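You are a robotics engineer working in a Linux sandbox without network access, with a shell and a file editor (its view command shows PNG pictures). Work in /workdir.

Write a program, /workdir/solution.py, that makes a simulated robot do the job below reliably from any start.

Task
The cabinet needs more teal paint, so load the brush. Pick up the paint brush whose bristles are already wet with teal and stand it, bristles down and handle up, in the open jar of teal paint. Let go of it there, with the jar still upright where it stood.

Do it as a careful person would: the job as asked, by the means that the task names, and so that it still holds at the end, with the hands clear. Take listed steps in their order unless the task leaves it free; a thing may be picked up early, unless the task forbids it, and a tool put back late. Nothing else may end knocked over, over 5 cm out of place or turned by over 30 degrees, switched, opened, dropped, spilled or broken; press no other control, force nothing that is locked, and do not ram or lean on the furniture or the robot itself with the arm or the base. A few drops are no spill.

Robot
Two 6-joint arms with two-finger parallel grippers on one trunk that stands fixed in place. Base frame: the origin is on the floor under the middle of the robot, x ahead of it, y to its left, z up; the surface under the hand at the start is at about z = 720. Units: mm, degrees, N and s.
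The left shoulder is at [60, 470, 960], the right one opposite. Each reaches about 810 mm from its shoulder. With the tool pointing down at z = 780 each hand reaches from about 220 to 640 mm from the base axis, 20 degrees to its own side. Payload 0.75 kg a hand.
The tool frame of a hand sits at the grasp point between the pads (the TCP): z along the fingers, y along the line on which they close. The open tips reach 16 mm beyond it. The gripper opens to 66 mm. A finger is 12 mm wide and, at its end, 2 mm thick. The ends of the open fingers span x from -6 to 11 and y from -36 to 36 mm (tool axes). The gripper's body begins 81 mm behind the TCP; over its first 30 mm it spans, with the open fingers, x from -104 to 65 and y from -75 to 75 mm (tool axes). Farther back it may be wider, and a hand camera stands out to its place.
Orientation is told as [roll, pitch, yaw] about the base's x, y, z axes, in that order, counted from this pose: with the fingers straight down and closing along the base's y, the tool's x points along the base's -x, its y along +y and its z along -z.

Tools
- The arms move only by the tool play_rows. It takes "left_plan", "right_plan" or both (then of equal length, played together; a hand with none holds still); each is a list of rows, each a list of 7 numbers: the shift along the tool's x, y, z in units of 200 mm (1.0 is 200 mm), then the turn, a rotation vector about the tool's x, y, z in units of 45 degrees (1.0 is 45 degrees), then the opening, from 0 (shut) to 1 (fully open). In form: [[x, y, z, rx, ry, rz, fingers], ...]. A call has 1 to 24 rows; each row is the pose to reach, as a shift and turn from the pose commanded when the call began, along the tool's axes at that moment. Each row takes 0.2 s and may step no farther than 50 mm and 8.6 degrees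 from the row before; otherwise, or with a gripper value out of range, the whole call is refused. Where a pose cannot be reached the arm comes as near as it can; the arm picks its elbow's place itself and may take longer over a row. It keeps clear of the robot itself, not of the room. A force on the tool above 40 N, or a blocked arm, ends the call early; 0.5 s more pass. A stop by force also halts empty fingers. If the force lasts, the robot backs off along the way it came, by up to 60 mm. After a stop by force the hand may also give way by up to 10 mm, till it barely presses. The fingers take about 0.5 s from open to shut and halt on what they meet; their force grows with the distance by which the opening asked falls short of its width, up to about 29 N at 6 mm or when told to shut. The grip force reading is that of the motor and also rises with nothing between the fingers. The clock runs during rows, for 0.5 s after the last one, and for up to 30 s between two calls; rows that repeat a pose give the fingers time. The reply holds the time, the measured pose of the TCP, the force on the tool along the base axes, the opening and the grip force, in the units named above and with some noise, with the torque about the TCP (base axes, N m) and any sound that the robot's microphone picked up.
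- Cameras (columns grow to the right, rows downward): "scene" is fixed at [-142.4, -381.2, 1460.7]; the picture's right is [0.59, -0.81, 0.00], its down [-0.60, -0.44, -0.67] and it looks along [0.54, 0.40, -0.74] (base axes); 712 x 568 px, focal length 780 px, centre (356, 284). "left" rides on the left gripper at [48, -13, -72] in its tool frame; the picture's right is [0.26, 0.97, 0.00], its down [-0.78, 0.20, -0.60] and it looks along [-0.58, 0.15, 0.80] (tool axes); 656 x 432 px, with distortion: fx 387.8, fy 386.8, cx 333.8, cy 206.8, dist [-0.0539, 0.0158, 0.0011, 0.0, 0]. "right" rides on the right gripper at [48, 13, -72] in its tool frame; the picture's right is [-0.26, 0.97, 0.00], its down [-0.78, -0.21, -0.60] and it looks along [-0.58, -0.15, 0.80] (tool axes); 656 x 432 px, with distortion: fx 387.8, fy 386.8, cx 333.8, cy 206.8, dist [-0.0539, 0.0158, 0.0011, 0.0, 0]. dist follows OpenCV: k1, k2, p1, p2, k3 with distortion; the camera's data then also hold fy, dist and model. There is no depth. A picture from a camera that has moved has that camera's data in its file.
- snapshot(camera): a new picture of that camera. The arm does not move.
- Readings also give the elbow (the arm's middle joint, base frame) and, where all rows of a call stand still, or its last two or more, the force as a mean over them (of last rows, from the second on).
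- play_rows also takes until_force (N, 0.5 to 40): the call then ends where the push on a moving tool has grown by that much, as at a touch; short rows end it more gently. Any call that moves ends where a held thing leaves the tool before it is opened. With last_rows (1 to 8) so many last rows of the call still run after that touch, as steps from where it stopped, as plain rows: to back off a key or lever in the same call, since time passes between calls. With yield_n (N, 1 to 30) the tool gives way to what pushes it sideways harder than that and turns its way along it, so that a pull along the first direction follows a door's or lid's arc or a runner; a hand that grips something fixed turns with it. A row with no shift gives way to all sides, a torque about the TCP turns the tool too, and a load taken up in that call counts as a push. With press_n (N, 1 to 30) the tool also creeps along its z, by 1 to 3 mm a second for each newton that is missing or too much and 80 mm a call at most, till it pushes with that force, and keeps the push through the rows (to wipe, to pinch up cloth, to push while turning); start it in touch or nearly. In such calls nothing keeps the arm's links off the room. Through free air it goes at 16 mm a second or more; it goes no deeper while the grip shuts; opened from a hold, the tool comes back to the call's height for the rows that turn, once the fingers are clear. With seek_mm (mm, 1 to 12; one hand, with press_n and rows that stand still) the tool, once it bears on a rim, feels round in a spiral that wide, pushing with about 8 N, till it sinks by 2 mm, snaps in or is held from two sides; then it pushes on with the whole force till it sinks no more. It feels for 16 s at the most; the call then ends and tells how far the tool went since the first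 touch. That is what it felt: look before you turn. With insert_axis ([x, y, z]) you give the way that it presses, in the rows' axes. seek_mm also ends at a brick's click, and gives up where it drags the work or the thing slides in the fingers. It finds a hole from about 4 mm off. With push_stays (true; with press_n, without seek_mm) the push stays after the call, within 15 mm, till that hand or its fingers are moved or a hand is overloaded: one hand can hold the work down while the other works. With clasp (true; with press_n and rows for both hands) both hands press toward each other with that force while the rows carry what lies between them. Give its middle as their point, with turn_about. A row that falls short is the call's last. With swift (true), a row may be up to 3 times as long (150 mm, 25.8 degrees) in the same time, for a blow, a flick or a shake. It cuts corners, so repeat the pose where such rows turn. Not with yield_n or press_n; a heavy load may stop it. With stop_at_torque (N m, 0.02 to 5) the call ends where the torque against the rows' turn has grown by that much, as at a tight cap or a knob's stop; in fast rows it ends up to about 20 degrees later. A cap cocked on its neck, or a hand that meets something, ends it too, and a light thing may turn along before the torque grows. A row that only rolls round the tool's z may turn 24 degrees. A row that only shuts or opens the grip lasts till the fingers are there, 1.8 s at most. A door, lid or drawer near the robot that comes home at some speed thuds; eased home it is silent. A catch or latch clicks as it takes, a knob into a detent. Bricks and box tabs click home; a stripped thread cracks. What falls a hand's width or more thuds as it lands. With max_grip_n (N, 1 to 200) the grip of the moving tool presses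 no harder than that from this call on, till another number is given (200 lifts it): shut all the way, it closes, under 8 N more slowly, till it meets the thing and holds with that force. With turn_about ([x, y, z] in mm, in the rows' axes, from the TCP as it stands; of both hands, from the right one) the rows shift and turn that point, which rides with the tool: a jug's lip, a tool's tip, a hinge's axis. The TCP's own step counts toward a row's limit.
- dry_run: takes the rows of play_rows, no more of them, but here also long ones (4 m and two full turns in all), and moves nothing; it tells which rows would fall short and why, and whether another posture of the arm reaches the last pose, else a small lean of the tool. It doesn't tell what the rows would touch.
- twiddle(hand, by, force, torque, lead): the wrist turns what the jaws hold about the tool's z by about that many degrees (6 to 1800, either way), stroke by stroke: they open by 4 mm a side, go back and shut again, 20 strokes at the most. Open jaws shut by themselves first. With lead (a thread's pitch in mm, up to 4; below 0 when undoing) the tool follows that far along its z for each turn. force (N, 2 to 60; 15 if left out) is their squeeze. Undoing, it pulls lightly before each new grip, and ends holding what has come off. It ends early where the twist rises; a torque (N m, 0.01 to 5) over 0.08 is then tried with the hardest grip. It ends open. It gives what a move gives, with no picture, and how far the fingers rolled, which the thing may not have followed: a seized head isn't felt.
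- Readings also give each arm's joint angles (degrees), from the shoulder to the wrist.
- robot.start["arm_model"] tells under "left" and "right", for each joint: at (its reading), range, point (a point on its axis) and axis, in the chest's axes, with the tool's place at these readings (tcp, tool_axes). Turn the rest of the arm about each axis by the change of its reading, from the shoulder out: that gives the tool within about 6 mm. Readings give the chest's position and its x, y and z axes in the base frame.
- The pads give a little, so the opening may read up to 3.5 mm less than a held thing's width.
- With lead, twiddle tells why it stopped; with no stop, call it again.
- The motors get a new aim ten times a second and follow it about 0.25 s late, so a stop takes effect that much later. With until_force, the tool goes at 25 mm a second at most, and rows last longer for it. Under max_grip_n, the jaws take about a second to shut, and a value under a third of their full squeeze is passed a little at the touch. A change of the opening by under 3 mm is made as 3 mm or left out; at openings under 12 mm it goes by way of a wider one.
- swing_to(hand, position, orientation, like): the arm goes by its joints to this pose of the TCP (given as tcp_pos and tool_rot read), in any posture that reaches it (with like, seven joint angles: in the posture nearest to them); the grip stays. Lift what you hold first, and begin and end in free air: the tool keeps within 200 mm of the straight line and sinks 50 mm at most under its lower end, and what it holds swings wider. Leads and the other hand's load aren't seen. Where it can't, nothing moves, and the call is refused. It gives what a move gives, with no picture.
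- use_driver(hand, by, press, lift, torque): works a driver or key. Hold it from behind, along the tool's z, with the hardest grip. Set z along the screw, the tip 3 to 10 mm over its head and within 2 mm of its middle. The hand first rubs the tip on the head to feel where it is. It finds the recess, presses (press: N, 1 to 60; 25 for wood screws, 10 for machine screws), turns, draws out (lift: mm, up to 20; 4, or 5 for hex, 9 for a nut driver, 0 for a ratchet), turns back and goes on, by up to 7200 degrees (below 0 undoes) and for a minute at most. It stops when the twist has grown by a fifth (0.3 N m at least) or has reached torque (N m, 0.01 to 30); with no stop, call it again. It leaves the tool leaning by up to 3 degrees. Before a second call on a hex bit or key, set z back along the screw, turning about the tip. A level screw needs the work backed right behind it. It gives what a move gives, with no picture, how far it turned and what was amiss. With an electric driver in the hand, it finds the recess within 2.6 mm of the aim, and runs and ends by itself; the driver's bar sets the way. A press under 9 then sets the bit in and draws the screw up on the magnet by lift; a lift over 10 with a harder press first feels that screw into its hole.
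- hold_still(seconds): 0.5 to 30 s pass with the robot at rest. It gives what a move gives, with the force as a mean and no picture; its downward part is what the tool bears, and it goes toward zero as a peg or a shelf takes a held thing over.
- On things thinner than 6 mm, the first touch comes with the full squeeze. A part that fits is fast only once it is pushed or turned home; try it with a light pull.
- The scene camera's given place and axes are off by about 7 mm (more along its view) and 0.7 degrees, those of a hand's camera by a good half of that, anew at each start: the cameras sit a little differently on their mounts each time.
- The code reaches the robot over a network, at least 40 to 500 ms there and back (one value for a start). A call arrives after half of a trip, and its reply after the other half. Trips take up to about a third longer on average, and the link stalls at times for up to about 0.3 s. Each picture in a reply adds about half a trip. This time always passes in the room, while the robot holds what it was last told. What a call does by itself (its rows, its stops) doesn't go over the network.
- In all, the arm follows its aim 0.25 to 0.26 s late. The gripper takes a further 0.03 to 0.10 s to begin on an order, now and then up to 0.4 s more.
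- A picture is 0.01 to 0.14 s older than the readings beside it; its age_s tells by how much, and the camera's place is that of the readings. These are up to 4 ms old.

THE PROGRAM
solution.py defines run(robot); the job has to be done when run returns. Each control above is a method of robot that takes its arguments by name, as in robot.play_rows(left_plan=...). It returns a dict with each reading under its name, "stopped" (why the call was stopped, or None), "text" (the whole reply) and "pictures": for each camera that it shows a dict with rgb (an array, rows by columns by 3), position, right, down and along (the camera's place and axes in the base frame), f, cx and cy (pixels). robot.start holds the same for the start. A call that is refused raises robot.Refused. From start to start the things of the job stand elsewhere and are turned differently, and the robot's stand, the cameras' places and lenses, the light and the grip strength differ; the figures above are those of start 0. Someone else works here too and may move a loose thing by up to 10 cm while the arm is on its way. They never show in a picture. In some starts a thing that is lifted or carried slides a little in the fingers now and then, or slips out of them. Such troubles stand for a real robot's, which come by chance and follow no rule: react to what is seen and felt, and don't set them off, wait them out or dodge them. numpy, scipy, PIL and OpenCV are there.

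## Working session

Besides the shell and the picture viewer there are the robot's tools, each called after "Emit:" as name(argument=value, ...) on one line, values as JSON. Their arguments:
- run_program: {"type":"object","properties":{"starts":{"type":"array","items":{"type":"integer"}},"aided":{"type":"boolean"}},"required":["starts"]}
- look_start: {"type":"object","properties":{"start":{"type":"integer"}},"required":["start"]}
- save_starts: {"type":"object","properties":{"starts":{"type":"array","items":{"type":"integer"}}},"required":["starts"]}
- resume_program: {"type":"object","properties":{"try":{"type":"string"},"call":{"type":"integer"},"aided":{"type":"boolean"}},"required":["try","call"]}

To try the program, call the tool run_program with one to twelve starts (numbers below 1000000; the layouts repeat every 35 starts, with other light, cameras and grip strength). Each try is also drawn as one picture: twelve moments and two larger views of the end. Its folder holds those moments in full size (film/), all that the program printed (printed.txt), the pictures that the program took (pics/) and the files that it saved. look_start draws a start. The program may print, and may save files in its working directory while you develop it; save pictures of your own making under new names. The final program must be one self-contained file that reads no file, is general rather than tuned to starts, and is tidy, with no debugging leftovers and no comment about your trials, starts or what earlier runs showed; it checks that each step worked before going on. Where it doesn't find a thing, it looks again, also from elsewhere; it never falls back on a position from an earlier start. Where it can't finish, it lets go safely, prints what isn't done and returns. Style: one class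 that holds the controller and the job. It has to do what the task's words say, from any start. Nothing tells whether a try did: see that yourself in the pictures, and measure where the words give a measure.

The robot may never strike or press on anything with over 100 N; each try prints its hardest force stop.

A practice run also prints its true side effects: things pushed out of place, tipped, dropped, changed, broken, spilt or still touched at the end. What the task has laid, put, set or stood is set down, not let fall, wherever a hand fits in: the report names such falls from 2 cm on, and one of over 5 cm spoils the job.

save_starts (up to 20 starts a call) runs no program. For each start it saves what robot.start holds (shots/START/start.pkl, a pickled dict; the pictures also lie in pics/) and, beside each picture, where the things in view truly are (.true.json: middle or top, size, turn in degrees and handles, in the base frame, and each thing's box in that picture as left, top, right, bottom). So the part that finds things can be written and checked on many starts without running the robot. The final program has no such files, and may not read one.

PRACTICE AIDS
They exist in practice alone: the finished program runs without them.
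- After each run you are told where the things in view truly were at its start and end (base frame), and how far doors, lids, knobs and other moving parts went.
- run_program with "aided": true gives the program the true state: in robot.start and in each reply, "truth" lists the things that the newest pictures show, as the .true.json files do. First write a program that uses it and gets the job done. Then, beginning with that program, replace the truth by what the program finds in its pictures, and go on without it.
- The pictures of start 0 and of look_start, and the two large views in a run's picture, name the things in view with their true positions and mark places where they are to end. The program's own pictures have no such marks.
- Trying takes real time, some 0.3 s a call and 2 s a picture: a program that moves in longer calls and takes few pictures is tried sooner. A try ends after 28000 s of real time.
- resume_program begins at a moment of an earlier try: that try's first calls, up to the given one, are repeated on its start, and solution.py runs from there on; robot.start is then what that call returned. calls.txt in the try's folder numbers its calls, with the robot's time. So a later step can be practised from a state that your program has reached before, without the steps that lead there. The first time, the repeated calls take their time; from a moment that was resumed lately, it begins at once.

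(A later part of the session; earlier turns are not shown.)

```bash
cd /workdir && cat dev/p_vision.py
```

```text
    # ------------------------------------------------------------------ pictures

    @staticmethod
    def make_view(name, picture):
        """A picture as camera pose, lens, and maps of warmth (wood > 0 > teal) and of what robot or glare hide."""
        rgb = cv2.GaussianBlur(picture["rgb"].astype(np.float32), (0, 0), 0.7)
        light, clipped = rgb.sum(axis=2), rgb > 251
        grey = (light > 300) & (light < 720) & (np.ptp(rgb, axis=2) < 0.08 * light) & ~clipped.any(axis=2)
        if grey.any():
            rgb /= 3 * np.median(rgb[grey] / light[grey][:, None], axis=0)
        # An overexposed channel is guessed from the others: grey, unless green shows more than blue, as wood does.
        red, green, blue = np.moveaxis(rgb, 2, 0)
        blue = np.where(clipped[..., 2], rgb.max(axis=2), blue)
        yellowed = np.maximum(green, blue + np.clip(6 * (green - blue), 0, 0.2 * blue))
        green = np.where(clipped[..., 0] & clipped[..., 1], yellowed, green)
        red = np.where(clipped[..., 0], np.maximum(red, green + 0.6 * (green - blue)), red)
        warmth = (red - blue) / np.maximum(red + green + blue, 330)
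        axes = np.array([picture["right"], picture["down"], picture["along"]], float).T
        pose = shift(*picture["position"])
        pose[:3, :3] = Rotation.from_matrix(axes).as_matrix()
        return {
            "name": name, "pose": pose, "warmth": warmth,
            "height_error": 9.0 if name == "scene" else 14.0,
            "angle_error": 0.7 if name == "scene" else 4.0,
            "hidden": ((light < 270) & (np.abs(warmth) < 0.05)) | (clipped[..., 1] & (np.abs(warmth) < 0.015)),
            "focal": np.array([picture["f"], picture.get("fy", picture["f"])]),
            "centre": np.array([picture["cx"], picture["cy"]]) - 0.5,
            "radial": np.asarray(picture.get("dist", (0.0, 0.0)))[:2],
        }

    @staticmethod
    def project(view, points):
        local = (points - view["pose"][:3, 3]) @ view["pose"][:3, :3]
        flat = local[..., :2] / np.maximum(local[..., 2:], 1.0)
        r2 = np.minimum((flat ** 2).sum(axis=-1, keepdims=True), 2.0)
        k1, k2 = view["radial"]
        return flat * (1 + r2 * (k1 + r2 * k2)) * view["focal"] + view["centre"]

    def sample(self, view, points):
        """Warmth at these points, and whether the picture shows them."""
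        height, width = view["warmth"].shape
        pixel = np.rint(self.project(view, points)).astype(int)
        col, row = pixel[..., 0].clip(0, width - 1), pixel[..., 1].clip(0, height - 1)
        inside = (col == pixel[..., 0]) & (row == pixel[..., 1])
        return view["warmth"][row, col], inside & ~view["hidden"][row, col]

    @staticmethod
    def share(values, seen, doubt):
        """Mean over the seen samples, drawn towards `doubt` where few are seen."""
        weight = np.where(seen, 1.0, 0.15)
        return (np.where(seen, values, doubt) * weight).sum(axis=-1) / weight.sum(axis=-1)

    # ------------------------------------------------------------------ how the things look

    @staticmethod
    def brush_outline(poses, eye, stations, sides):
        """Points of the brush's outline as seen from `eye`, and the outward way there."""
        axis, across, tip = poses[..., None, :3, 0], poses[..., None, :3, 1], poses[..., None, :3, 3]
        outward = unit(np.cross(axis, tip - eye))
        facing = np.tanh(8 * (outward * across).sum(axis=-1, keepdims=True))
        half = np.interp(stations, BRUSH_STATIONS, BRUSH_HALF_WIDTHS)[:, None]
        round_part = np.minimum(half, BRUSH_HALF_THICKNESS)
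        reach = (half - round_part) * facing * across + round_part * outward
        return tip + stations[:, None] * axis + sides[:, None] * reach, outward

    def brush_score(self, view, poses, lowest=0.0):
        """How much each pose shows teal tips, bare bristles, a ferrule and a wooden handle (0 to 1).

        What lies nearer to the tips than station `lowest` is left out, as hidden in the jar.
        """
        eye = view["pose"][:3, 3]

        def part(stations, sides, beyond=0.0):
            stations, sides = np.array(list(itertools.product(stations, sides)), float).T
            points, outward = self.brush_outline(poses, eye, stations, sides)
            warmth, seen = self.sample(view, points + beyond * sides[:, None] * outward)
            return warmth, seen & (stations >= lowest)

        def wooden(warmth):
            return np.clip((warmth - 0.015) / 0.03, 0, 1)

        paint, seen_paint = part((6, 12, 18), (-0.7, 0, 0.7))
        bristle, seen_bristle = part((35, 42), (-0.7, -0.25, 0.25, 0.7))
        ferrule, seen_ferrule = part((56, 64, 72), (-0.6, 0, 0.6))
        shoulder, seen_shoulder = part((86, 92, 98), (-0.7, 0, 0.7))
        handle, seen_handle = part(range(125, 222, 12), (-0.5, 0.5))
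        beside, seen_beside = part((38, 90, 120, 140, 160, 180, 200, 220), (-1, 1), 7.0)
        parts = [(PAINT_END, np.clip(-paint / 0.12, 0, 1), seen_paint, 0.7),
                 (BRISTLE_END, np.clip(bristle / 0.08, 0, 1), seen_bristle, 0.7),
                 (FERRULE_END, 1 - np.clip((np.abs(ferrule) - 0.04) / 0.04, 0, 1), seen_ferrule, 0.8),
                 (SHOULDER_END, wooden(shoulder), seen_shoulder, 0.6),
                 (BRUSH_LENGTH, wooden(handle), seen_handle, 0.6),
                 (BRUSH_LENGTH, 1 - 0.7 * wooden(beside), seen_beside, 0.9)]
        return np.prod([self.share(*looks) for end, *looks in parts if end > lowest], axis=0)

    def brush_edges(self, pose, eye, lowest=0.0):
        """Edge points, their tangents, their outward ways and the sign of the warmth inside."""
        axis, across, face = pose[:3, :3].T
        stations = np.repeat(np.r_[4:23:4, 32:46:3, 84:225:4], 2).astype(float)
        sides = np.resize([-1.0, 1.0], len(stations))
        points, outward = self.brush_outline(pose, eye, stations, sides)
        ahead, _ = self.brush_outline(pose, eye, stations + 2, sides)
        edges = [(points, ahead - points, sides[:, None] * outward, np.sign(stations - PAINT_END))]
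        near_face = face * np.tanh(4 * unit(eye - pose[:3, 3]) @ face) * BRUSH_HALF_THICKNESS
        for station, way, sign, half, lift in ((1.0, -1, -1, 14, 0), (PAINT_END, -1, 1, 14, 1),
                                               (BRISTLE_END, 1, 1, 13, 1), (FERRULE_END, -1, 1, 13, 1),
                                               (BRUSH_LENGTH - 0.5, 1, 1, 1, 0)):
            line = pose[:3, 3] + station * axis + lift * near_face + np.linspace(-half, half, 5)[:, None] * across
            edges.append((line, np.tile(across, (5, 1)), np.tile(way * axis, (5, 1)), np.full(5, sign)))
        columns = [np.concatenate(column) for column in zip(*edges)]
        shown = (columns[0] - pose[:3, 3]) @ axis > lowest - 1
        return [column[shown] for column in columns]

    @staticmethod
    def jar_outline(eyes, count, grow=0.0):
        """Closed outline in the jar's frame as seen from `eyes`: far rim, side, near foot, side."""
        bearing = np.arctan2(eyes[..., 1:2], eyes[..., 0:1])
        distance = np.hypot(eyes[..., 0:1], eyes[..., 1:2])
        tangent = np.arccos(np.minimum(JAR_RADIUS / (distance + 1e-9), 0.99))
        arc, side = np.linspace(-1, 1, 2 * count), np.linspace(12, 60, count)
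        ones = np.ones(count)
        angle = bearing + np.concatenate([np.pi + arc * (np.pi - tangent), -tangent * ones,
                                          arc * tangent, tangent * ones], axis=-1)
        radius = grow + np.repeat([RIM_RADIUS, JAR_RADIUS, FOOT_RADIUS, JAR_RADIUS], [2 * count, count] * 2)
        height = np.r_[np.full(2 * count, JAR_HEIGHT - 0.5 + grow), side[::-1],
                       np.full(2 * count, JAR_FLOOR - 0.6 * grow), side]
        return np.stack([radius * np.cos(angle), radius * np.sin(angle), height + 0 * angle], axis=-1)

    def jar_score(self, view, poses):
        """How much each upright pose shows a teal rim, foot and sides with no teal around them (0 to 1)."""
        feet = poses[:, None, :3, 3]
        eyes = view["pose"][:3, 3] - poses[:, :3, 3]
        angle = np.linspace(0, 2 * np.pi, 20, endpoint=False)
        circle = np.c_[np.cos(angle), np.sin(angle), 0 * angle]

        def teal(points):
            warmth, seen = self.sample(view, feet + points)
            return np.clip((-warmth - 0.02) / 0.06, 0, 1), np.clip((warmth - 0.02) / 0.02, 0, 1), seen

        paint, label, seen = teal(self.jar_outline(eyes, 6, -2.5))
        around, _, _ = teal(self.jar_outline(eyes, 6, 3.5))
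        rim_edge, body_edge = slice(0, 12), slice(12, None)
        border = paint * (1 - around)
        rim = self.share(border[:, rim_edge], seen[:, rim_edge], 0.0)
        body = self.share(np.maximum(border, 0.6 * label)[:, body_edge], seen[:, body_edge], 0.2)
        ring = teal((RIM_RADIUS - 1) * circle + (JAR_HEIGHT - 1) * UP)[0].mean(axis=-1)
        mouth = teal(30 * circle + JAR_HEIGHT * UP)[0].mean(axis=-1)
        return rim * (0.2 + 0.8 * body) * ring * (0.7 + 0.3 * mouth) * np.minimum(1, seen.mean(axis=-1) / 0.6)

    def jar_edges(self, pose, eye):
        """Like brush_edges; along the sides the edge is either teal paint or the warm label."""
        points = apply(pose, self.jar_outline(apply(np.linalg.inv(pose), eye), 14))
        tangents = np.concatenate([np.gradient(run, axis=0) for run in np.split(points, [28, 42, 70])])
        outward = points - apply(pose, [0, 0, JAR_HEIGHT / 2])
        order = np.r_[0:84, 28:42, 70:84]
        return points[order], tangents[order], outward[order], np.where(np.arange(len(order)) < 84, -1, 1)

    # ------------------------------------------------------------------ fitting a thing to pictures

    def match_edges(self, view, edges, pose, reach_mm):
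        """Seek the model's edges in the picture; gives model points, image normals and found offsets."""
        eye = view["pose"][:3, 3]
        points, tangents, outward, signs = edges(pose, eye)
        pixels = self.project(view, points)
        along = unit(self.project(view, points + unit(tangents)) - pixels)
        normals = np.c_[-along[:, 1], along[:, 0]]
        normals *= np.sign(((self.project(view, points + unit(outward)) - pixels) * normals).sum(1))[:, None]
        reach = int(max(3, reach_mm * view["focal"][0] / np.linalg.norm(points.mean(axis=0) - eye)))
        steps = np.arange(-reach - 2, reach + 3)
        lines = (pixels[:, None] + steps[:, None] * normals[:, None]).astype(np.float32)
        profile = cv2.remap(view["warmth"], lines[..., 0], lines[..., 1], cv2.INTER_LINEAR,
                            borderMode=cv2.BORDER_REPLICATE) * signs[:, None]
        drop = profile[:, :-2] - profile[:, 2:]
        inner, peaks = profile[:, :-4], drop[:, 1:-1]
        usable = (peaks >= drop[:, :-2]) & (peaks >= drop[:, 2:]) & (peaks > 0.012) & (inner > 0.02)
        merit = np.where(usable, np.sqrt(np.abs(peaks)) / (1 + (steps[2:-2] / reach) ** 2), 0)
        best, index = merit.argmax(axis=1), np.arange(len(points))
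        before, at, after = (drop[index, best + k] for k in range(3))
        offsets = steps[best + 2] + 0.5 * (after - before) / np.maximum(2 * at - before - after, 1e-6)
        size = np.array(view["warmth"].shape[::-1])
        found = (merit.max(axis=1) > 0) & ((pixels > 3) & (pixels < size - 4)).all(axis=1)
        targets = (pixels * normals).sum(axis=1) + offsets
        return view, apply(np.linalg.inv(pose), points[found]), normals[found], targets[found]

    def solve_pose(self, matches, pose, prior, spread, scale, centre=np.eye(4)):
        """Robust least squares on matched edges, held near `prior`; also gives how many edges agree."""
        def misses(candidate):
            return np.concatenate([(self.project(view, apply(candidate, points)) * normals).sum(axis=1) - targets
                                   for view, points, normals, targets in matches])

        def residuals(candidate):
            return np.r_[misses(candidate), twist_between(prior @ centre, candidate @ centre) / spread]

        for _ in range(6):
            error = residuals(pose)
            slopes = np.array([residuals(twisted(pose, 0.01 * step)) - error for step in np.eye(6)]).T / 0.01
            weights = np.r_[0.3 / (1 + (error[:-6] / scale) ** 2), np.ones(6)]
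            weighted = slopes.T * weights
            pose = twisted(pose, -np.linalg.solve(weighted @ slopes, weighted @ error))
        return pose, int((np.abs(misses(pose)) < 1.5).sum())

    def fit(self, view, edges, pose, spread):
        prior, agreeing = pose, 0
        for reach_mm, scale in ((6, 3.0), (4.5, 2.0), (3, 1.2), (2.5, 0.8)):
            matches = [self.match_edges(view, edges, pose, reach_mm)]
            pose, agreeing = self.solve_pose(matches, pose, prior, np.array(spread, float), scale)
        return pose, agreeing

    @staticmethod
    def best_pose(score, view, poses):
        if not len(poses):
            return None, 0.0
        scores = np.concatenate([score(view, poses[k:k + 4000]) for k in range(0, len(poses), 4000)])
        return poses[scores.argmax()], float(scores.max())

    @staticmethod
    def grid(low, high, step, z):
        xs, ys = np.meshgrid(np.arange(low[0], high[0], step), np.arange(low[1], high[1], step))
        return np.c_[xs.ravel(), ys.ravel(), np.full(xs.size, z)]

    @staticmethod
    def placed(turns, positions):
        poses = np.array(np.broadcast_to(turns, (len(positions), 4, 4)))
        poses[:, :3, 3] = positions
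        return poses

    @staticmethod
    def agrees(view, pose, place):
        """Whether a thing seen at `pose` may be at `place`, given how far the camera's aim can be off."""
        distance = np.linalg.norm(place - view["pose"][:3, 3])
        return np.linalg.norm(pose[:2, 3] - place[:2]) < 8 + distance * np.radians(1.6 * view["angle_error"])

    def find_jar(self, view, near=None, within=140.0):
        """Pose of the jar as this view has it, and how many edges agree; where expected, it may be half hidden."""
        low, high = WORK_AREA if near is None else (near[:2] - within, near[:2] + within)
        levels = np.arange(-2.4, 2.5, 0.6) * view["height_error"]
        feet = np.concatenate([self.grid(low, high, 3.0, TABLE_Z + level) for level in levels])
        spokes = [[[x * radius, y * radius, JAR_HEIGHT - 2] for radius in (35, 39, 43)]
                  for x, y in ((0, 1), (0, -1), (1, 0), (-1, 0))]
        feet = feet[self.sample(view, feet[:, None] + np.array(spokes)[:, 1])[0].min(axis=1) < -0.03]
        on_rim = self.sample(view, feet[:, None, None] + spokes)[0].min(axis=2) < -0.03
        feet = feet[on_rim.sum(axis=1) >= 3]
        pose, score = self.best_pose(self.jar_score, view, self.placed(np.eye(4), feet))
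        self.note("jar", view, pose, score)
        expected = score > 0 and near is not None and self.agrees(view, pose, near)
        if score < (0.25 if expected else 0.42):
            return None, 0
        height, tilt = view["height_error"], view["angle_error"]
        pose, agreeing = self.fit(view, self.jar_edges, pose, (30, 30, height, tilt, tilt, 0.01))
        self.note("jarfit", view, pose, agreeing)
        return (pose, agreeing) if agreeing >= 36 else (None, 0)

    def find_lying_brush(self, view, near=None, within=150.0):
        """Pose of the wet brush on the table as this view has it, or None."""
        low, high = WORK_AREA if near is None else (near[:2] - within, near[:2] + within)
        levels = np.arange(-2, 3) * view["height_error"]
        spots = np.concatenate([self.grid(low, high, 5.0, BRUSH_AXIS_Z + level) for level in levels])
        warmth, seen = self.sample(view, spots)
        spots = spots[seen & (warmth > 0.06)]
        poses = []
        for yaw in range(0, 360, 4):
            turned = turn(2, yaw)
            tips = spots - (PAINT_END + BRISTLE_END) / 2 * turned[:3, 0]
            warmth, seen = self.sample(view, tips + PAINT_END / 2 * turned[:3, 0])
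            poses.append(self.placed(turned, tips[seen & (warmth < -0.08)]))
        return self.confirm_lying_brush(view, np.concatenate(poses), 0.45, 45)

    def confirm_lying_brush(self, view, poses, least_score, least_edges):
        pose, score = self.best_pose(self.brush_score, view, poses)
        self.note("brush", view, pose, score)
        if score < least_score:
            return None
        height, tilt = view["height_error"], view["angle_error"]
        pose, agreeing = self.fit(view, self.brush_edges, pose, (30, 30, height, tilt, tilt, 10))
        self.note("brushfit", view, pose, agreeing)
        return pose if agreeing >= least_edges else None
```

```bash
cd /workdir && cat dev/p_plan.py
```

```text
    # ------------------------------------------------------------------ planning

    @staticmethod
    def lying(point, yaw, station=NECK):
        """Pose of a brush that lies level with that station at `point`; its handle points along `yaw`."""
        return shift(*point) @ turn(2, yaw) @ shift(x=-station)

    def on_table(self, pose):
        neck = apply(pose, [NECK, 0, 0])
        return self.lying([*neck[:2], BRUSH_AXIS_Z], heading(pose[:3, 0]))

    def standing(self, bearing, height, lean=LEAN, gap=None):
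        """Pose of the brush over the jar's floor, leaning towards `bearing`: in the middle, or `gap` from the rim."""
        offset = 0.0 if gap is None else RIM_CONTACT - gap - (JAR_HEIGHT - JAR_FLOOR) * np.tan(np.radians(lean))
        return shift(*self.jar) @ turn(2, bearing) @ shift(offset, 0, JAR_FLOOR + height) @ turn(1, lean - 90)

    @staticmethod
    def grip(station, tilt, roll, side):
        """Tool pose in the lying brush's frame with the fingertips on the table.

        With a positive tilt the fingers point towards the bristles; `side` turns the hand half round.
        """
        turned = turn(0, roll) @ turn(1, tilt) @ FINGERS_DOWN @ turn(2, side)
        tips = apply(turned, FINGER_CORNERS)
        lowest = tips[tips[:, 2].argmin()]
        pad = tips.mean(axis=0) - 3 * turned[:3, 2]
        drop = lowest[2] - 10 * abs(np.sin(np.radians(roll)))
        return shift(station - pad[0], -pad[1], TABLE_Z - BRUSH_AXIS_Z - drop) @ turned

    def first_lift(self, brush, grip):
        """Tool poses that take the brush off the table and out from under the base plate."""
        spheres = self.brush_spheres(brush)
        out = max(0.0, PLATE_HIGH[0] + 15 - (spheres[:, 0] - spheres[:, 3]).min())
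        return [shift(z=22) @ brush @ grip, shift(out, 0, 22) @ brush @ grip]

    def lift_poses(self, hand, brush, grip):
        """Tool poses from the table on up to carrying height, or None if something is in the way."""
        poses = self.first_lift(brush, grip)
        poses += [self.raised(hand, poses[-1], height) for height in (poses[-1][2, 3] + 60, CARRY_Z)]
        return poses if self.can_carry(hand, poses, grip) else None

    def watching_pose(self, target, bearing, slope, distance):
        """Tool pose whose camera looks at `target` along `bearing`, `slope` degrees off straight down."""
        turned = turn(2, bearing) @ turn(1, CAMERA_PITCH - slope) @ FINGERS_DOWN
        sight = apply(turned @ turn(1, -CAMERA_PITCH), UP)
        return shift(*(target - distance * sight - apply(turned, CAMERA_IN_TOOL))) @ turned

    def grasp_quality(self, hand, brush, grip, gap):
        """How much room a grasp has for joints and hand, with the pose to look from first; None if too little."""
        grasp = brush @ grip
        poses = [grasp] + [self.raised(hand, grasp, grasp[2, 3] + height) for height in (30, 75, 100)]
        if not self.fits(hand, poses, room=7.0, gap=gap):
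            return None
        bearing = heading(np.cross(grasp[:3, 1], UP))
        middle = apply(brush, [BRUSH_LENGTH / 2, 0, 0])
        for slope, distance in itertools.product((10, 25, -5, 40, 50, -20, 60), (270, 330)):
            outlook = self.watching_pose(middle, bearing, slope, distance)
            if (outlook[2, 3] > TABLE_Z + JAR_HEIGHT + 45 and self.fits(hand, [outlook])
                    and self.leg(hand, outlook, poses[-1], None, 0.0)):
                room, clear = self.joint_room(hand, grasp), min(self.clearance(hand, pose) for pose in poses)
                return min(room, 25) + min(clear, 30), outlook
        return None

    def insertion_poses(self, bearing, in_hand):
        """Tool poses over the jar, at rest in it and drawn back from the brush."""
        to_tool = np.linalg.inv(in_hand)
        rest = self.standing(bearing, 0, gap=0.0) @ to_tool
        return [self.standing(bearing, HOVER_HEIGHT) @ to_tool, self.standing(bearing, 0) @ to_tool,
                rest, rest @ shift(z=-RETREAT)]

    def bearings(self, hand, in_hand, start):
        """Directions in which this hand can lean the brush in the jar, as (quality, bearing), best first."""
        options = []
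        for bearing in range(0, 360, 15):
            poses = self.insertion_poses(bearing, in_hand)
            room = min(self.joint_room(hand, pose) for pose in poses)
            if room >= 9 and self.fits(hand, poses):
                swing = np.abs(self.inverse(hand, poses[0]) - self.inverse(hand, start))[3:].max()
                clear = min(self.clearance(hand, pose) for pose in poses)
                options.append((min(room, 30) + min(clear, 25) - swing / 12, bearing))
        return sorted(options, reverse=True)

    def lookouts(self, watcher, obstacles, blockers):
        """Poses from which a hand sees the jar and what is over it past the blockers: (direction, quality, pose)."""
        over_jar = self.jar + np.outer([JAR_HEIGHT, 135, 175, 215], UP)
        found = []
        for direction in range(0, 360, 10):
            foot = [self.jar - JAR_RADIUS * turn(2, direction + side)[:3, 0] for side in (0, -60, 60)]
            options = []
            for slope, distance in ((68, 350), (58, 330), (68, 290), (48, 340), (62, 420), (50, 420), (62, 510)):
                pose = self.watching_pose(self.jar + 140 * UP, direction, slope, distance)
                rays = np.linspace(np.r_[over_jar, foot], apply(pose, CAMERA_IN_TOOL), 40)
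                rays = np.concatenate([rays, np.zeros((40, 7, 1))], axis=2)
                past_plate = self.gap_to_plate(rays.reshape(-1, 4))
                if (past_plate > 3 and self.fits(watcher, [pose], obstacles, gap=15.0)
                        and self.gap_between(rays[:, :5].reshape(-1, 4), blockers) > 10):
                    options.append((direction, min(past_plate, 24) / 20 - max(distance, 350) / 150, pose))
            if options:
                found.append(max(options, key=lambda option: option[1]))
        return sorted(found, key=lambda option: -option[1])

    def lookout_pair(self, holder, bearing, in_hand):
        """Two lookouts well apart that the other hand can reach, or None.

        The first shows the brush's flat face; the last, where the hand stays, shows its lean.
        """
        def alike(one, other):
            return abs(np.cos(np.radians(one - other)))

        watcher, poses = OTHER[holder], self.insertion_poses(bearing, in_hand)
        working = [self.spheres(holder, pose) for pose in poses]
        obstacles = np.concatenate(working + [self.brush_spheres(poses[0] @ in_hand)])
        blockers = np.concatenate([spheres[len(FINGER_SPHERES):] for spheres in working[:3]])
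        from_scene = heading(self.jar - self.robot.start["pictures"]["scene"]["position"])
        pairs = []
        for first, last in itertools.permutations(self.lookouts(watcher, obstacles, blockers), 2):
            apart = abs(wrap(first[0] - last[0]))
            if 20 <= apart <= 120:
                quality = (min(apart, 60) / 40 - apart / 300 + first[1] / 2 + last[1]
                           + min(alike(first[0], bearing), 0.7) - abs(alike(last[0], bearing) - 0.55)
                           - alike(last[0], from_scene) / 2)
                pairs.append((quality, [first[2], last[2]]))
        for _, pair in sorted(pairs, key=lambda option: -option[0])[:5]:
            stops = [self.parking_pose(watcher), *pair, self.parking_pose(watcher)]
            if all(self.route(watcher, here, there, obstacles) for here, there in zip(stops, stops[1:])):
                return pair
        return None

    def can_reach(self, hand, pose, start=None):
        """Whether a route leads there, from the parking pose unless told otherwise, with the other arm parked."""
        parked = self.spheres(OTHER[hand], self.parking_pose(OTHER[hand]))
        return bool(self.route(hand, self.parking_pose(hand) if start is None else start, pose, parked))

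    def plan_insertion(self, hand, in_hand, start, bearings):
        """The first of these bearings to which the brush can be carried and watched, with its lookouts; or None."""
        for _, bearing in bearings[:6]:
            if self.can_reach(hand, self.insertion_poses(bearing, in_hand)[0], start):
                pair = self.lookout_pair(hand, bearing, in_hand)
                if pair:
                    return bearing, pair
        return None

    def plan_grasp(self, brush, gap=12.0):
        """Hand, grip, outlook and lift of the best grasp from which the brush can be stood in the jar, or None."""
        options = []
        for hand, side, tilt, roll in itertools.product(HANDS, (0, 180), (25, 20, 15, 10), (0, -8, 8)):
            grip = self.grip(NECK, tilt, roll, side)
            grasp = self.grasp_quality(hand, brush, grip, gap)
            lift = grasp and self.lift_poses(hand, brush, grip)
            bearings = lift and self.bearings(hand, np.linalg.inv(grip), lift[-1])
            if bearings:
                quality = grasp[0] + bearings[0][0] + tilt / 2 - 3 * abs(roll) - side / 20
                options.append((quality, hand, grip, grasp[1], lift, bearings))
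        for _, hand, grip, outlook, lift, bearings in sorted(options, key=lambda option: -option[0]):
            if self.can_reach(hand, outlook) and self.plan_insertion(hand, np.linalg.inv(grip), lift[-1], bearings):
                return hand, grip, outlook, lift
        return None

    def can_carry(self, hand, poses, grip):
        """Whether arm and brush pass along these poses."""
        path = self.lines(poses, 40.0, 15.0)
        brush = np.concatenate([self.brush_spheres(pose @ np.linalg.inv(grip)) for pose in path])
        return (self.gap_to_jar(brush) > min(8.0, self.gap_to_jar(self.brush_spheres(self.brush)) - 2)
                and self.fits(hand, path, room=4.0, gap=5.0))

    def is_free(self, brush):
        """Whether a recent picture shows bare table, or just the wet brush, all over this footprint."""
        patch = apply(brush, self.grid((-20, -40), (BRUSH_LENGTH + 21, 41), 10.0, -5.0))
        own = apply(np.linalg.inv(self.brush), patch)
        free = (np.abs(own[:, 1]) < 42) & (np.abs(own[:, 0] - BRUSH_LENGTH / 2) < BRUSH_LENGTH / 2 + 22)
        for view in self.table_views:
            warmth, seen = self.sample(view, patch)
            free |= seen & (np.abs(warmth) < 0.04)
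        return free.mean() > 0.97

    def free_spots(self):
        """Places on the table near the brush's own where it could lie, nearest first."""
        neck, yaw = apply(self.brush, [NECK, 0, 0]), heading(self.brush[:3, 0])
        moves = itertools.product((0, 50, 100, 150, -50, -100, -150), range(-180, 181, 60), (0, 35, -35, 70, -70))
        for dx, dy, turned in sorted(moves, key=lambda move: np.hypot(*move[:2]) + abs(move[2])):
            spot = self.lying(neck + [dx, dy, 0], yaw + turned)
            spheres = self.brush_spheres(spot)
            if (spheres[:, 0].min() > PLATE_HIGH[0] + 25 and self.gap_to_jar(spheres) > 45
                    and apply(spot, [NECK, 0, 0])[0] > PLATE_HIGH[0] + 115 and self.is_free(spot)):
                yield spot

    def plan_shunt(self, gap, spots):
        """For a brush that lies awkwardly: hand, grip, outlook and the way to a better spot, or None."""
        options = []
        for hand, side, station, tilt, roll in itertools.product(
                HANDS, (0, 180), (NECK, 89.0, 64.0, 185.0), (0, 15, -15, -28, 28, -42, 42), (0, -10, 10, -20, 20)):
            grip = self.grip(station, tilt, roll, side)
            grasp = self.grasp_quality(hand, self.brush, grip, gap)
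            if grasp:
                quality = grasp[0] - abs(roll) - abs(tilt) / 5 - abs(station - 110) / 4
                options.append((quality, hand, grip, grasp[1]))
        options.sort(key=lambda option: -option[0])
        for spot in itertools.islice(self.free_spots(), spots if options else 0):
            if self.plan_grasp(spot, 22.0):
                for _, hand, grip, outlook in options:
                    way = self.first_lift(self.brush, grip) + [shift(z=30) @ spot @ grip, spot @ grip]
                    if self.can_carry(hand, way, grip) and self.can_reach(hand, outlook):
                        return hand, grip, outlook, way
        return None

    def plan_pick(self):
        """Hand, grip, outlook, and the way to carry the brush: up, or to a better spot first; or None."""
        for gap, spots in ((12.0, 16), (5.0, 70)):
            plan = self.plan_grasp(self.brush, gap) or self.plan_shunt(gap, spots)
            if plan:
                return plan
        return None
```

```bash
cd /workdir && cat dev/p_job.py dev/p_dev.py
```

```text
    # ------------------------------------------------------------------ finding the things

    def take_in(self, view):
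        """Fill in whichever of jar and brush is still missing from this view."""
        self.table_views = self.table_views[-3:] + [view]
        if self.jar is None:
            jar, _ = self.find_jar(view)
            self.jar = None if jar is None else np.r_[jar[:2, 3], TABLE_Z]
        if self.brush is None:
            brush = self.find_lying_brush(view)
            if brush is not None:
                self.brush, self.stood = self.on_table(brush), None
        return self.jar is not None and self.brush is not None

    def survey(self):
        """Find jar and brush anew: in the scene, then with the arms out of its view, then from both hands."""
        self.jar = self.brush = None
        self.table_views = []
        if self.take_in(self.look("scene")):
            return
        self.park_both()
        if self.take_in(self.look("scene")):
            return
        for x, y, hand in itertools.product((340, 500, 240), (100, -100, 290), HANDS[::-1]):
            target = np.array([x, y * np.sign(self.arms[hand]["shoulder"][1]), TABLE_Z])
            for bearing, slope in itertools.product((0, 45, -45), (15, 35)):
                pose = self.watching_pose(target, bearing, slope, 400)
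                parked = self.spheres(OTHER[hand], self.parking_pose(OTHER[hand]))
                if self.fits(hand, [pose], parked):
                    self.park(OTHER[hand])
                    self.travel(hand, pose)
                    if self.take_in(self.look(hand)):
                        return
                    break
        raise Setback("the jar was not found" if self.jar is None else "the wet brush was not found")

    def sight_jar(self, camera):
        """A new view, its pose corrected so that the jar stands at its known place; None if the jar is not in it."""
        view = self.look(camera)
        eye, jar, seen = self.jar_sights.get(camera, (np.zeros((4, 4)), None, 0))
        agreeing = 0
        if np.linalg.norm(eye - view["pose"]) < 8.0:
            jar, agreeing = self.fit(view, self.jar_edges, jar, (3, 3, 0.5, 0.1, 0.1, 0.01))
            self.note("jarrefit", view, jar, agreeing)
        if agreeing < max(30, 0.6 * seen):
            jar, agreeing = self.find_jar(view, self.jar)
            if jar is None:
                return None
            self.jar_sights[camera] = view["pose"], jar, agreeing
        if not self.agrees(view, jar, self.jar):
            self.jar, self.jar_sights = np.r_[jar[:2, 3], TABLE_Z], {}
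            raise Setback("the jar is not where it was seen before")
        return dict(view, pose=shift(*self.jar) @ np.linalg.inv(jar) @ view["pose"])

    # ------------------------------------------------------------------ taking and laying down the brush

    def line_up(self):
        """Plan the grasp and confirm it from the hand's camera; plans anew if the brush has been moved."""
        for _ in range(4):
            plan = self.plan_pick()
            if plan is None:
                self.park_both()
                self.table_views.append(self.look("scene"))
                plan = self.plan_pick()
            if plan is None:
                raise Setback("neither hand can take the brush where it lies")
            hand, grip, outlook, way = plan
            self.note("plan", hand, grip, way)
            self.park(OTHER[hand])
            self.travel(hand, outlook)
            view = self.look(hand)
            seen = self.find_lying_brush(view, apply(self.brush, [BRISTLE_END, 0, 0]))
            if seen is None:
                raise Setback("the brush is no longer where it was seen")
            self.table_views.append(view)
            change = twist_between(self.brush, self.on_table(seen))
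            if np.linalg.norm(change[:2]) < 50 and abs(change[5]) < 15:
                self.sight_jar("scene")
                return hand, grip, way, self.lying(apply(seen, [NECK, 0, 0]), heading(seen[:3, 0]))
            print("The brush has been moved.")
            self.brush = self.on_table(seen)
        raise Setback("the brush keeps being moved")

    def close_look(self, hand, expected):
        """The brush's pose from close by, where the picture shows only a part of it."""
        view = self.look(hand)
        neck, yaw = apply(expected, [NECK, 0, 0]), heading(expected[:3, 0])
        steps = np.arange(-21, 22, 3.0)
        poses = np.array([self.lying(neck + [dx, dy, dz], yaw + turned)
                          for dx, dy, dz, turned in itertools.product(steps, steps, (-8, 0, 8), (-4, 0, 4))])
        seen = self.confirm_lying_brush(view, poses, 0.2, 28)
        if seen is None:
            raise Setback("the brush is not under the hand")
        return self.lying(apply(seen, [NECK, 0, 0]), heading(seen[:3, 0]))

    def grasp(self, hand, grip, brush):
        """Come down in stages, correcting by sight, rest the fingertips on the table and close."""
        station = apply(grip, FINGER_CORNERS.mean(axis=0))[0]
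        width = 2 * np.interp(station, BRUSH_STATIONS, BRUSH_HALF_WIDTHS)
        above = self.raised(hand, self.on_table(brush) @ grip, (self.on_table(brush) @ grip)[2, 3] + 75)
        self.move(hand, self.leg(hand, self.pose(hand), above, None, 0.0) or self.line(self.pose(hand), above))
        brush = self.close_look(hand, brush)
        self.settle(hand, shift(z=30) @ brush @ grip)
        brush = self.close_look(hand, brush)
        self.brush = self.on_table(brush)
        self.note("grasp", hand, brush, grip)
        if abs(brush[2, 3] - BRUSH_AXIS_Z) > 22:
            raise Setback("the brush does not lie on the table")
        self.fingers[hand] = min(1.0, (width + 30) / FULL_OPENING)
        self.settle(hand, shift(z=16) @ brush @ grip)
        self.touch_down(hand, brush @ grip, 8.0)
        self.set_fingers(hand, 0.0, 4)
        self.note("shut", hand, None, width)
        if not width - 7 < self.opening(hand) < width + 9:
            raise Setback("the fingers did not close on the brush's handle")
        self.holder, self.in_hand = hand, np.linalg.inv(grip)

    def release(self, hand):
        self.holder = None
        self.set_fingers(hand, self.opening(hand) + 4)
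        self.set_fingers(hand, self.opening(hand) + 25)

    def lay_down(self, hand, spot):
        """Lower the held brush onto the table until the fingertips rest there, and let go."""
        target = spot @ np.linalg.inv(self.in_hand)
        self.settle(hand, shift(z=15) @ target)
        self.touch_down(hand, target, 20.0)
        self.release(hand)
        self.withdraw(hand)

    def put_back(self, hand):
        """Lay the held brush down where it lay, or on a free spot nearby."""
        grip = np.linalg.inv(self.in_hand)
        self.park(OTHER[hand])
        for spot in itertools.chain([self.brush], self.free_spots()):
            way = self.gap_to_jar(self.brush_spheres(spot)) > 10 and self.lift_poses(hand, spot, grip)
            if way:
                self.travel(hand, way[-1])
                self.move(hand, self.lines(way[::-1]))
                self.lay_down(hand, spot)
                return
        raise Setback("there is no place to lay the brush down")

    def withdraw(self, hand):
        """Take an empty hand up out of the things on the table, and open it."""
        if self.opening(hand) < 30:
            self.set_fingers(hand, 40.0)
        self.rise(hand, CARRY_Z - 40)
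        self.set_fingers(hand, FULL_OPENING)

    def pick_up(self):
        """Leave the brush held at carrying height; if it lies awkwardly, move it to a better spot first."""
        for _ in range(3):
            hand, grip, way, seen = self.line_up()
            self.grasp(hand, grip, seen)
            lifted = way[-1][2, 3] > TABLE_Z + 100
            drift = self.pose(hand) @ np.linalg.inv(shift(z=-22) @ way[0])
            poses = [self.pose(hand)] + [drift @ pose for pose in way[:2]] + (way[2:] if lifted else way[2:-1])
            self.move(hand, self.lines(poses))
            if lifted:
                return
            print("Moving the brush to where it can be taken by its neck.")
            self.brush = way[-1] @ self.in_hand
            self.lay_down(hand, self.brush)
        raise Setback("the brush could not be brought to a good spot")

    # ------------------------------------------------------------------ standing the brush in the jar

    def seek_held_brush(self, view, expected, lowest):
        """The held brush's pose as one view has it, allowing for slip in the fingers; None if not seen."""
        pivot, steps = shift(x=NECK), np.arange(-48, 49, 6.0)
        turns = [expected @ pivot @ turn(1, pitch) @ turn(2, yaw) @ np.linalg.inv(pivot)
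                 for pitch in range(-48, 49, 6) for yaw in (-6, 0, 6)]
        moves = np.array([shift(*(right * view["pose"][:3, 0] + down * view["pose"][:3, 1]))
                          for right in steps for down in steps])
        poses = (moves[:, None] @ np.array(turns)[None]).reshape(-1, 4, 4)

        def score(view, poses):
            likeness = (poses[:, :3, 0] @ expected[:3, 0]) ** 0.5
            return self.brush_score(view, poses, lowest) * likeness

        pose, best = self.best_pose(score, view, poses)
        self.note("held", view, pose, best)
        if best < 0.3:
            return None
        pose, agreeing = self.fit(view, partial(self.brush_edges, lowest=lowest), pose, (15, 15, 15, 5, 15, 8))
        self.note("heldfit", view, pose, agreeing)
        return pose if agreeing >= 20 else None

    def fit_held_brush(self, seeds, expected, spread, lowest):
        """The pose that suits all views, starting from a guess for each, and how many edges agree with it."""
        edges, centre = partial(self.brush_edges, lowest=lowest), shift(x=NECK)
        matches = [self.match_edges(view, edges, seed, 6.0) for view, seed in seeds]
        pose, agreeing = seeds[0][1], 0
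        for scale, reach_mm in ((12.0, None), (4.0, 4.5), (2.0, 3.0), (1.2, 3.0), (1.0, None)):
            pose, agreeing = self.solve_pose(matches, pose, expected, np.array(spread, float), scale, centre)
            if reach_mm:
                matches = [self.match_edges(view, edges, pose, reach_mm) for view, _ in seeds]
        self.note("joint", [view for view, _ in seeds], pose, (agreeing, twist_between(expected @ centre, pose @ centre)))
        return pose, agreeing

    def measure_brush(self, hand, views, spread, lowest=0.0):
        """Renew the brush's pose in the hand: where it was expected, unless the views show it better elsewhere."""
        expected, views = self.pose(hand) @ self.in_hand, [view for view in views if view]
        if all(view["name"] == "scene" for view in views):
            raise Setback("the watching hand does not see the jar")
        pose, agreeing = self.fit_held_brush([(view, expected) for view in views], expected, spread, lowest)
        seeds = [(view, self.seek_held_brush(view, expected, lowest)) for view in views]
        seeds = [(view, seed) for view, seed in seeds if seed is not None]
        if seeds:
            slid, _ = self.fit_held_brush(seeds, expected, SLIP_SPREAD, lowest)
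            slid, count = self.fit_held_brush([(view, slid) for view in views], expected, SLIP_SPREAD, lowest)
            if count > 1.15 * agreeing:
                pose, agreeing = slid, count
        if not seeds or agreeing < 30:
            raise Setback("the held brush is not seen")
        self.in_hand = np.linalg.inv(self.pose(hand)) @ pose
        return pose

    def hover(self, hand):
        """Carry the brush over the jar and measure from two sides how it sits in the hand."""
        watcher = OTHER[hand]
        self.park(watcher)
        self.sight_jar("scene")
        bearings = sorted(self.bearings(hand, self.in_hand, self.pose(hand)),
                          key=lambda option: any(abs(wrap(option[1] - tried)) < 20 for tried in self.tried_bearings))
        plan = self.plan_insertion(hand, self.in_hand, self.pose(hand), bearings)
        if plan is None:
            self.put_back(hand)
            raise Setback("the hand cannot bring the brush over the jar with this grip")
        bearing, lookouts = plan
        self.tried_bearings.append(bearing)
        self.travel(hand, self.insertion_poses(bearing, self.in_hand)[0])
        views = []
        for lookout in lookouts:
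            self.travel(watcher, lookout)
            views.append(self.sight_jar(watcher))
        views.append(self.sight_jar("scene"))
        if sum(view is not None for view in views) < 2:
            raise Setback("the jar is not seen from two sides")
        self.measure_brush(hand, views, SLIP_SPREAD)
        return bearing

    def steer(self, hand, target, lowest, tolerance, step=12.0):
        """Move and look until the brush's head is at `target`."""
        head = np.array([[0, 0, 0], [FERRULE_END, 0, 0]])
        for _ in range(4):
            self.settle(hand, target @ np.linalg.inv(self.in_hand), apply(self.in_hand, head.mean(axis=0)),
                        tolerance * 0.6, step)
            pose = self.measure_brush(hand, [self.sight_jar(OTHER[hand]), self.sight_jar("scene")], SWAY_SPREAD, lowest)
            miss = np.linalg.norm((apply(pose, head) - apply(target, head)) * [1, 1, 0.6], axis=1).max()
            self.note("stage", hand, pose, (lowest, miss))
            if miss < tolerance:
                break
        if miss > 9:
            raise Setback("the brush does not go where it is steered")

    def lower_in(self, hand, bearing):
        """Lower the brush into the jar in stages, looking after each, and set it on the floor beside the rim."""
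        self.steer(hand, self.standing(bearing, HOVER_HEIGHT - 14), 0.0, 7.0)
        self.steer(hand, self.standing(bearing, MOUTH_HEIGHT), PAINT_END + 2, 6.0)
        self.steer(hand, self.standing(bearing, 28, gap=9.0), FERRULE_END, 5.0)
        self.steer(hand, self.standing(bearing, 20, gap=1.5), FERRULE_END, 2.5, 4.0)
        self.note("peek", hand, None, "at rim")
        self.touch_down(hand, self.standing(bearing, 0, gap=0.0) @ np.linalg.inv(self.in_hand), 20.0)
        self.note("peek", hand, None, "down")

    def let_go(self, hand):
        self.stood = self.pose(hand) @ self.in_hand
        self.release(hand)
        self.note("peek", hand, None, "released")
        self.move(hand, self.line(self.pose(hand), self.pose(hand) @ shift(z=-RETREAT), 12.0))
        self.set_fingers(hand, FULL_OPENING)

    def stands_in_jar(self, cameras):
        """Whether a handle rises out of the upright jar in all views that show the jar; None if none does."""
        views = [view for view in map(self.sight_jar, cameras) if view]
        if not views:
            return None
        poses = np.array([self.standing(bearing, height, lean, gap) for bearing in range(0, 360, 4)
                          for lean in range(0, 44, 2) for height, gap in ((0, 0), (8, 0), (0, 6))])
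        scores = np.min([self.brush_score(view, poses, SHOULDER_END) for view in views], axis=0)
        self.note("stands", views, poses[scores.argmax()], scores.max())
        if scores.max() < 0.5:
            return False
        self.stood = poses[scores.argmax()]
        return True

    def inspect_jar(self):
        """Whether the brush stands in the jar, as either hand sees it with the other one out of the way."""
        for hand in HANDS:
            self.park_both()
            obstacles = self.in_the_way(hand)
            for _, _, lookout in self.lookouts(hand, obstacles, self.spheres(OTHER[hand], self.pose(OTHER[hand]))):
                if self.route(hand, self.pose(hand), lookout, obstacles):
                    self.travel(hand, lookout)
                    if self.stands_in_jar([hand]):
                        return True
                    break
        return False

    # ------------------------------------------------------------------ the job

    def attempt(self):
        """Do whatever is left of the job."""
        if self.stood is not None and self.jar is not None and not self.done:
            self.done = self.inspect_jar()
        if not self.done:
            if self.holder is None:
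                self.survey()
                self.pick_up()
            hand = self.holder
            self.lower_in(hand, self.hover(hand))
            self.let_go(hand)
            self.done = self.stands_in_jar([OTHER[hand], "scene"])
        if self.done:
            self.park_both()
            self.done = self.stands_in_jar(["scene"]) is not False or self.inspect_jar()
        if not self.done:
            raise Setback("the brush is not seen standing in the jar")
        self.park_both()
        self.note("peek", "left", None, "end")

    def recover(self):
        """Bring the arms up into free air after a setback."""
        for hand in HANDS:
            if hand == self.holder:
                self.rise(hand, CARRY_Z)
            else:
                self.withdraw(hand)
        if self.holder is None:
            self.park_both()

    def give_up(self):
        if self.holder:
            self.put_back(self.holder)
        self.park_both()

    @staticmethod
    def succeeds(step):
        try:
            step()
        except Setback as setback:
            print(f"Setback: {setback}.")
            return False
        return True

    def run(self):
        for _ in range(ATTEMPTS):
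            if self.succeeds(self.attempt):
                break
            self.succeeds(self.recover)
        else:
            self.succeeds(self.give_up)
        print("Done: the brush stands in the jar." if self.done else "Not done: the brush does not stand in the jar.")


def run(robot):
    BrushLoader(robot).run()


import pickle as _pk, builtins as _b
np.set_printoptions(precision=1, suppress=True, linewidth=200)
_LOG = []
_F = open('log.txt', 'w')
def _p(*a, loud=False):
    _b.print(*a, file=_F, flush=True)
    if loud: _b.print(*a)
def print(*a): _p(*a, loud=True)
def _true(rep, tag='', loud=False):
    T = {t['name']: t for t in rep.get("truth") or []}
    t, j = T.get('wet paint brush'), T.get('teal paint jar')
    s = ''
    if t:
        s += f"{t['centre']} yaw {t['yaw']} tilt {t['tilt']} z {t['foot_top_z']}"
        if j and t['tilt'] > 30:
            c, y, e = np.array(t['centre']), np.radians(t['yaw']), np.radians(t['tilt'])
            h = -np.array([np.cos(y), np.sin(y)])
            d = c[:2] - 114 * np.cos(e) * h - j['centre'][:2]
            s += f" tip along {d @ h:.1f} across {h[0]*d[1]-h[1]*d[0]:.1f}"
    if j: s += f" jar {j['centre']}"
    if s: _p('    TRUE', tag, s, loud=loud)
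def _note(self, kind, a, b, c):
    t = self.state.get("time", 0)
    if kind == "follow":
        e = (self.pose(a) - b)[:3, 3]
        _p(f"  {t} mv {a[0]} n{c} to {b[:3,3].round()} err {e} {np.linalg.norm(twist_between(b, self.pose(a))[3:]):.1f}d F {self.state[a+'_force']} op {self.opening(a)} {self.state['stopped'] or ''}",
              [l for l in self.state['text'].split('\n') if not l.startswith(('left_', 'right_', 'time', 'chest', 'left joints', 'right joints'))] or '')
    elif kind == "plan":
        _p(f"{t} PLAN {a} station {b[0,3]:.0f} tilt {np.degrees(np.arcsin(-b[0,2])):.0f} roll {np.degrees(np.arcsin(b[2,1])):.0f} side {int(b[1,1]<0)} to {c[-1][:3,3].round()} jar {self.jar} neck {apply(self.brush,[NECK,0,0])} yaw {heading(self.brush[:3,0]):.0f}")
    elif kind == "grasp":
        _p(f"{t} GRASP neck {apply(b,[NECK,0,0])} yaw {heading(b[:3,0]):.1f}")
    elif kind == "shut":
        _p(f"{t} SHUT opening {self.opening(a)} want {c:.1f} grip {self.state[a+'_grasp_force']} tcp {self.pose(a)[:3,3]} F {self.state[a+'_force']}")
    elif kind == "stage":
        _p(f"{t} STAGE {c[0]} miss {c[1]:.1f} tip-jar {b[:3,3]-self.jar} axis {(b[:3,0]*100).round()}")
    elif kind == "joint":
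        _p(f"{t} JOINT {[v['name'] for v in a]} agree {c[0]} change {c[1]}")
        for v in a: _LOG.append((kind, v['index'], v['pose'], b))
    elif kind == "stands":
        _p(f"{t} STANDS {[v['name'] for v in a]} score {c:.2f} lean {np.degrees(np.arccos(b[2,0])):.0f}")
        for v in a: _LOG.append((kind, v['index'], v['pose'], b))
    elif kind == "peek":
        if self.robot.start.get("truth") is not None:
            _true(self.robot.snapshot(camera="scene" if c == "end" else OTHER[a]), c, loud=False)
    else:
        where = None if b is None else (b[:3, 3] if kind.startswith('jar') else apply(b, [NECK, 0, 0]))
        _p(f"    {kind} {a['name']}#{a['index']} {c:.2f} {where if kind.endswith('fit') or c < 0.5 else ''}")
        if b is not None: _LOG.append((kind, a['index'], a['pose'], b))
BrushLoader.note = _note
_PICS = []
def _look(self, camera):
    rep = self.robot.snapshot(camera=camera)
    _PICS.append((camera, rep["pictures"][camera]))
    _true(rep)
    return dict(self.make_view(camera, rep["pictures"][camera]), index=len(_PICS) - 1)
BrushLoader.look = _look
_run = run
def run(robot):
    try: _run(robot)
    finally: _pk.dump((_PICS, _LOG), open('log.pkl', 'wb'))
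_PLAYS = []
_play = BrushLoader.play
def _play_logged(self, hand, twists, **options):
    before = self.state
    try: _play(self, hand, twists, **options)
    finally:
        keep = lambda s: {k: v for k, v in s.items() if k not in ('pictures', 'arm_model', 'truth')}
        _PLAYS.append((hand, [np.array(t) for t in twists], keep(before), keep(self.state), self.holder))
        _pk.dump((_PLAYS, self.arms), open('plays.pkl', 'wb'))
BrushLoader.play = _play_logged
```

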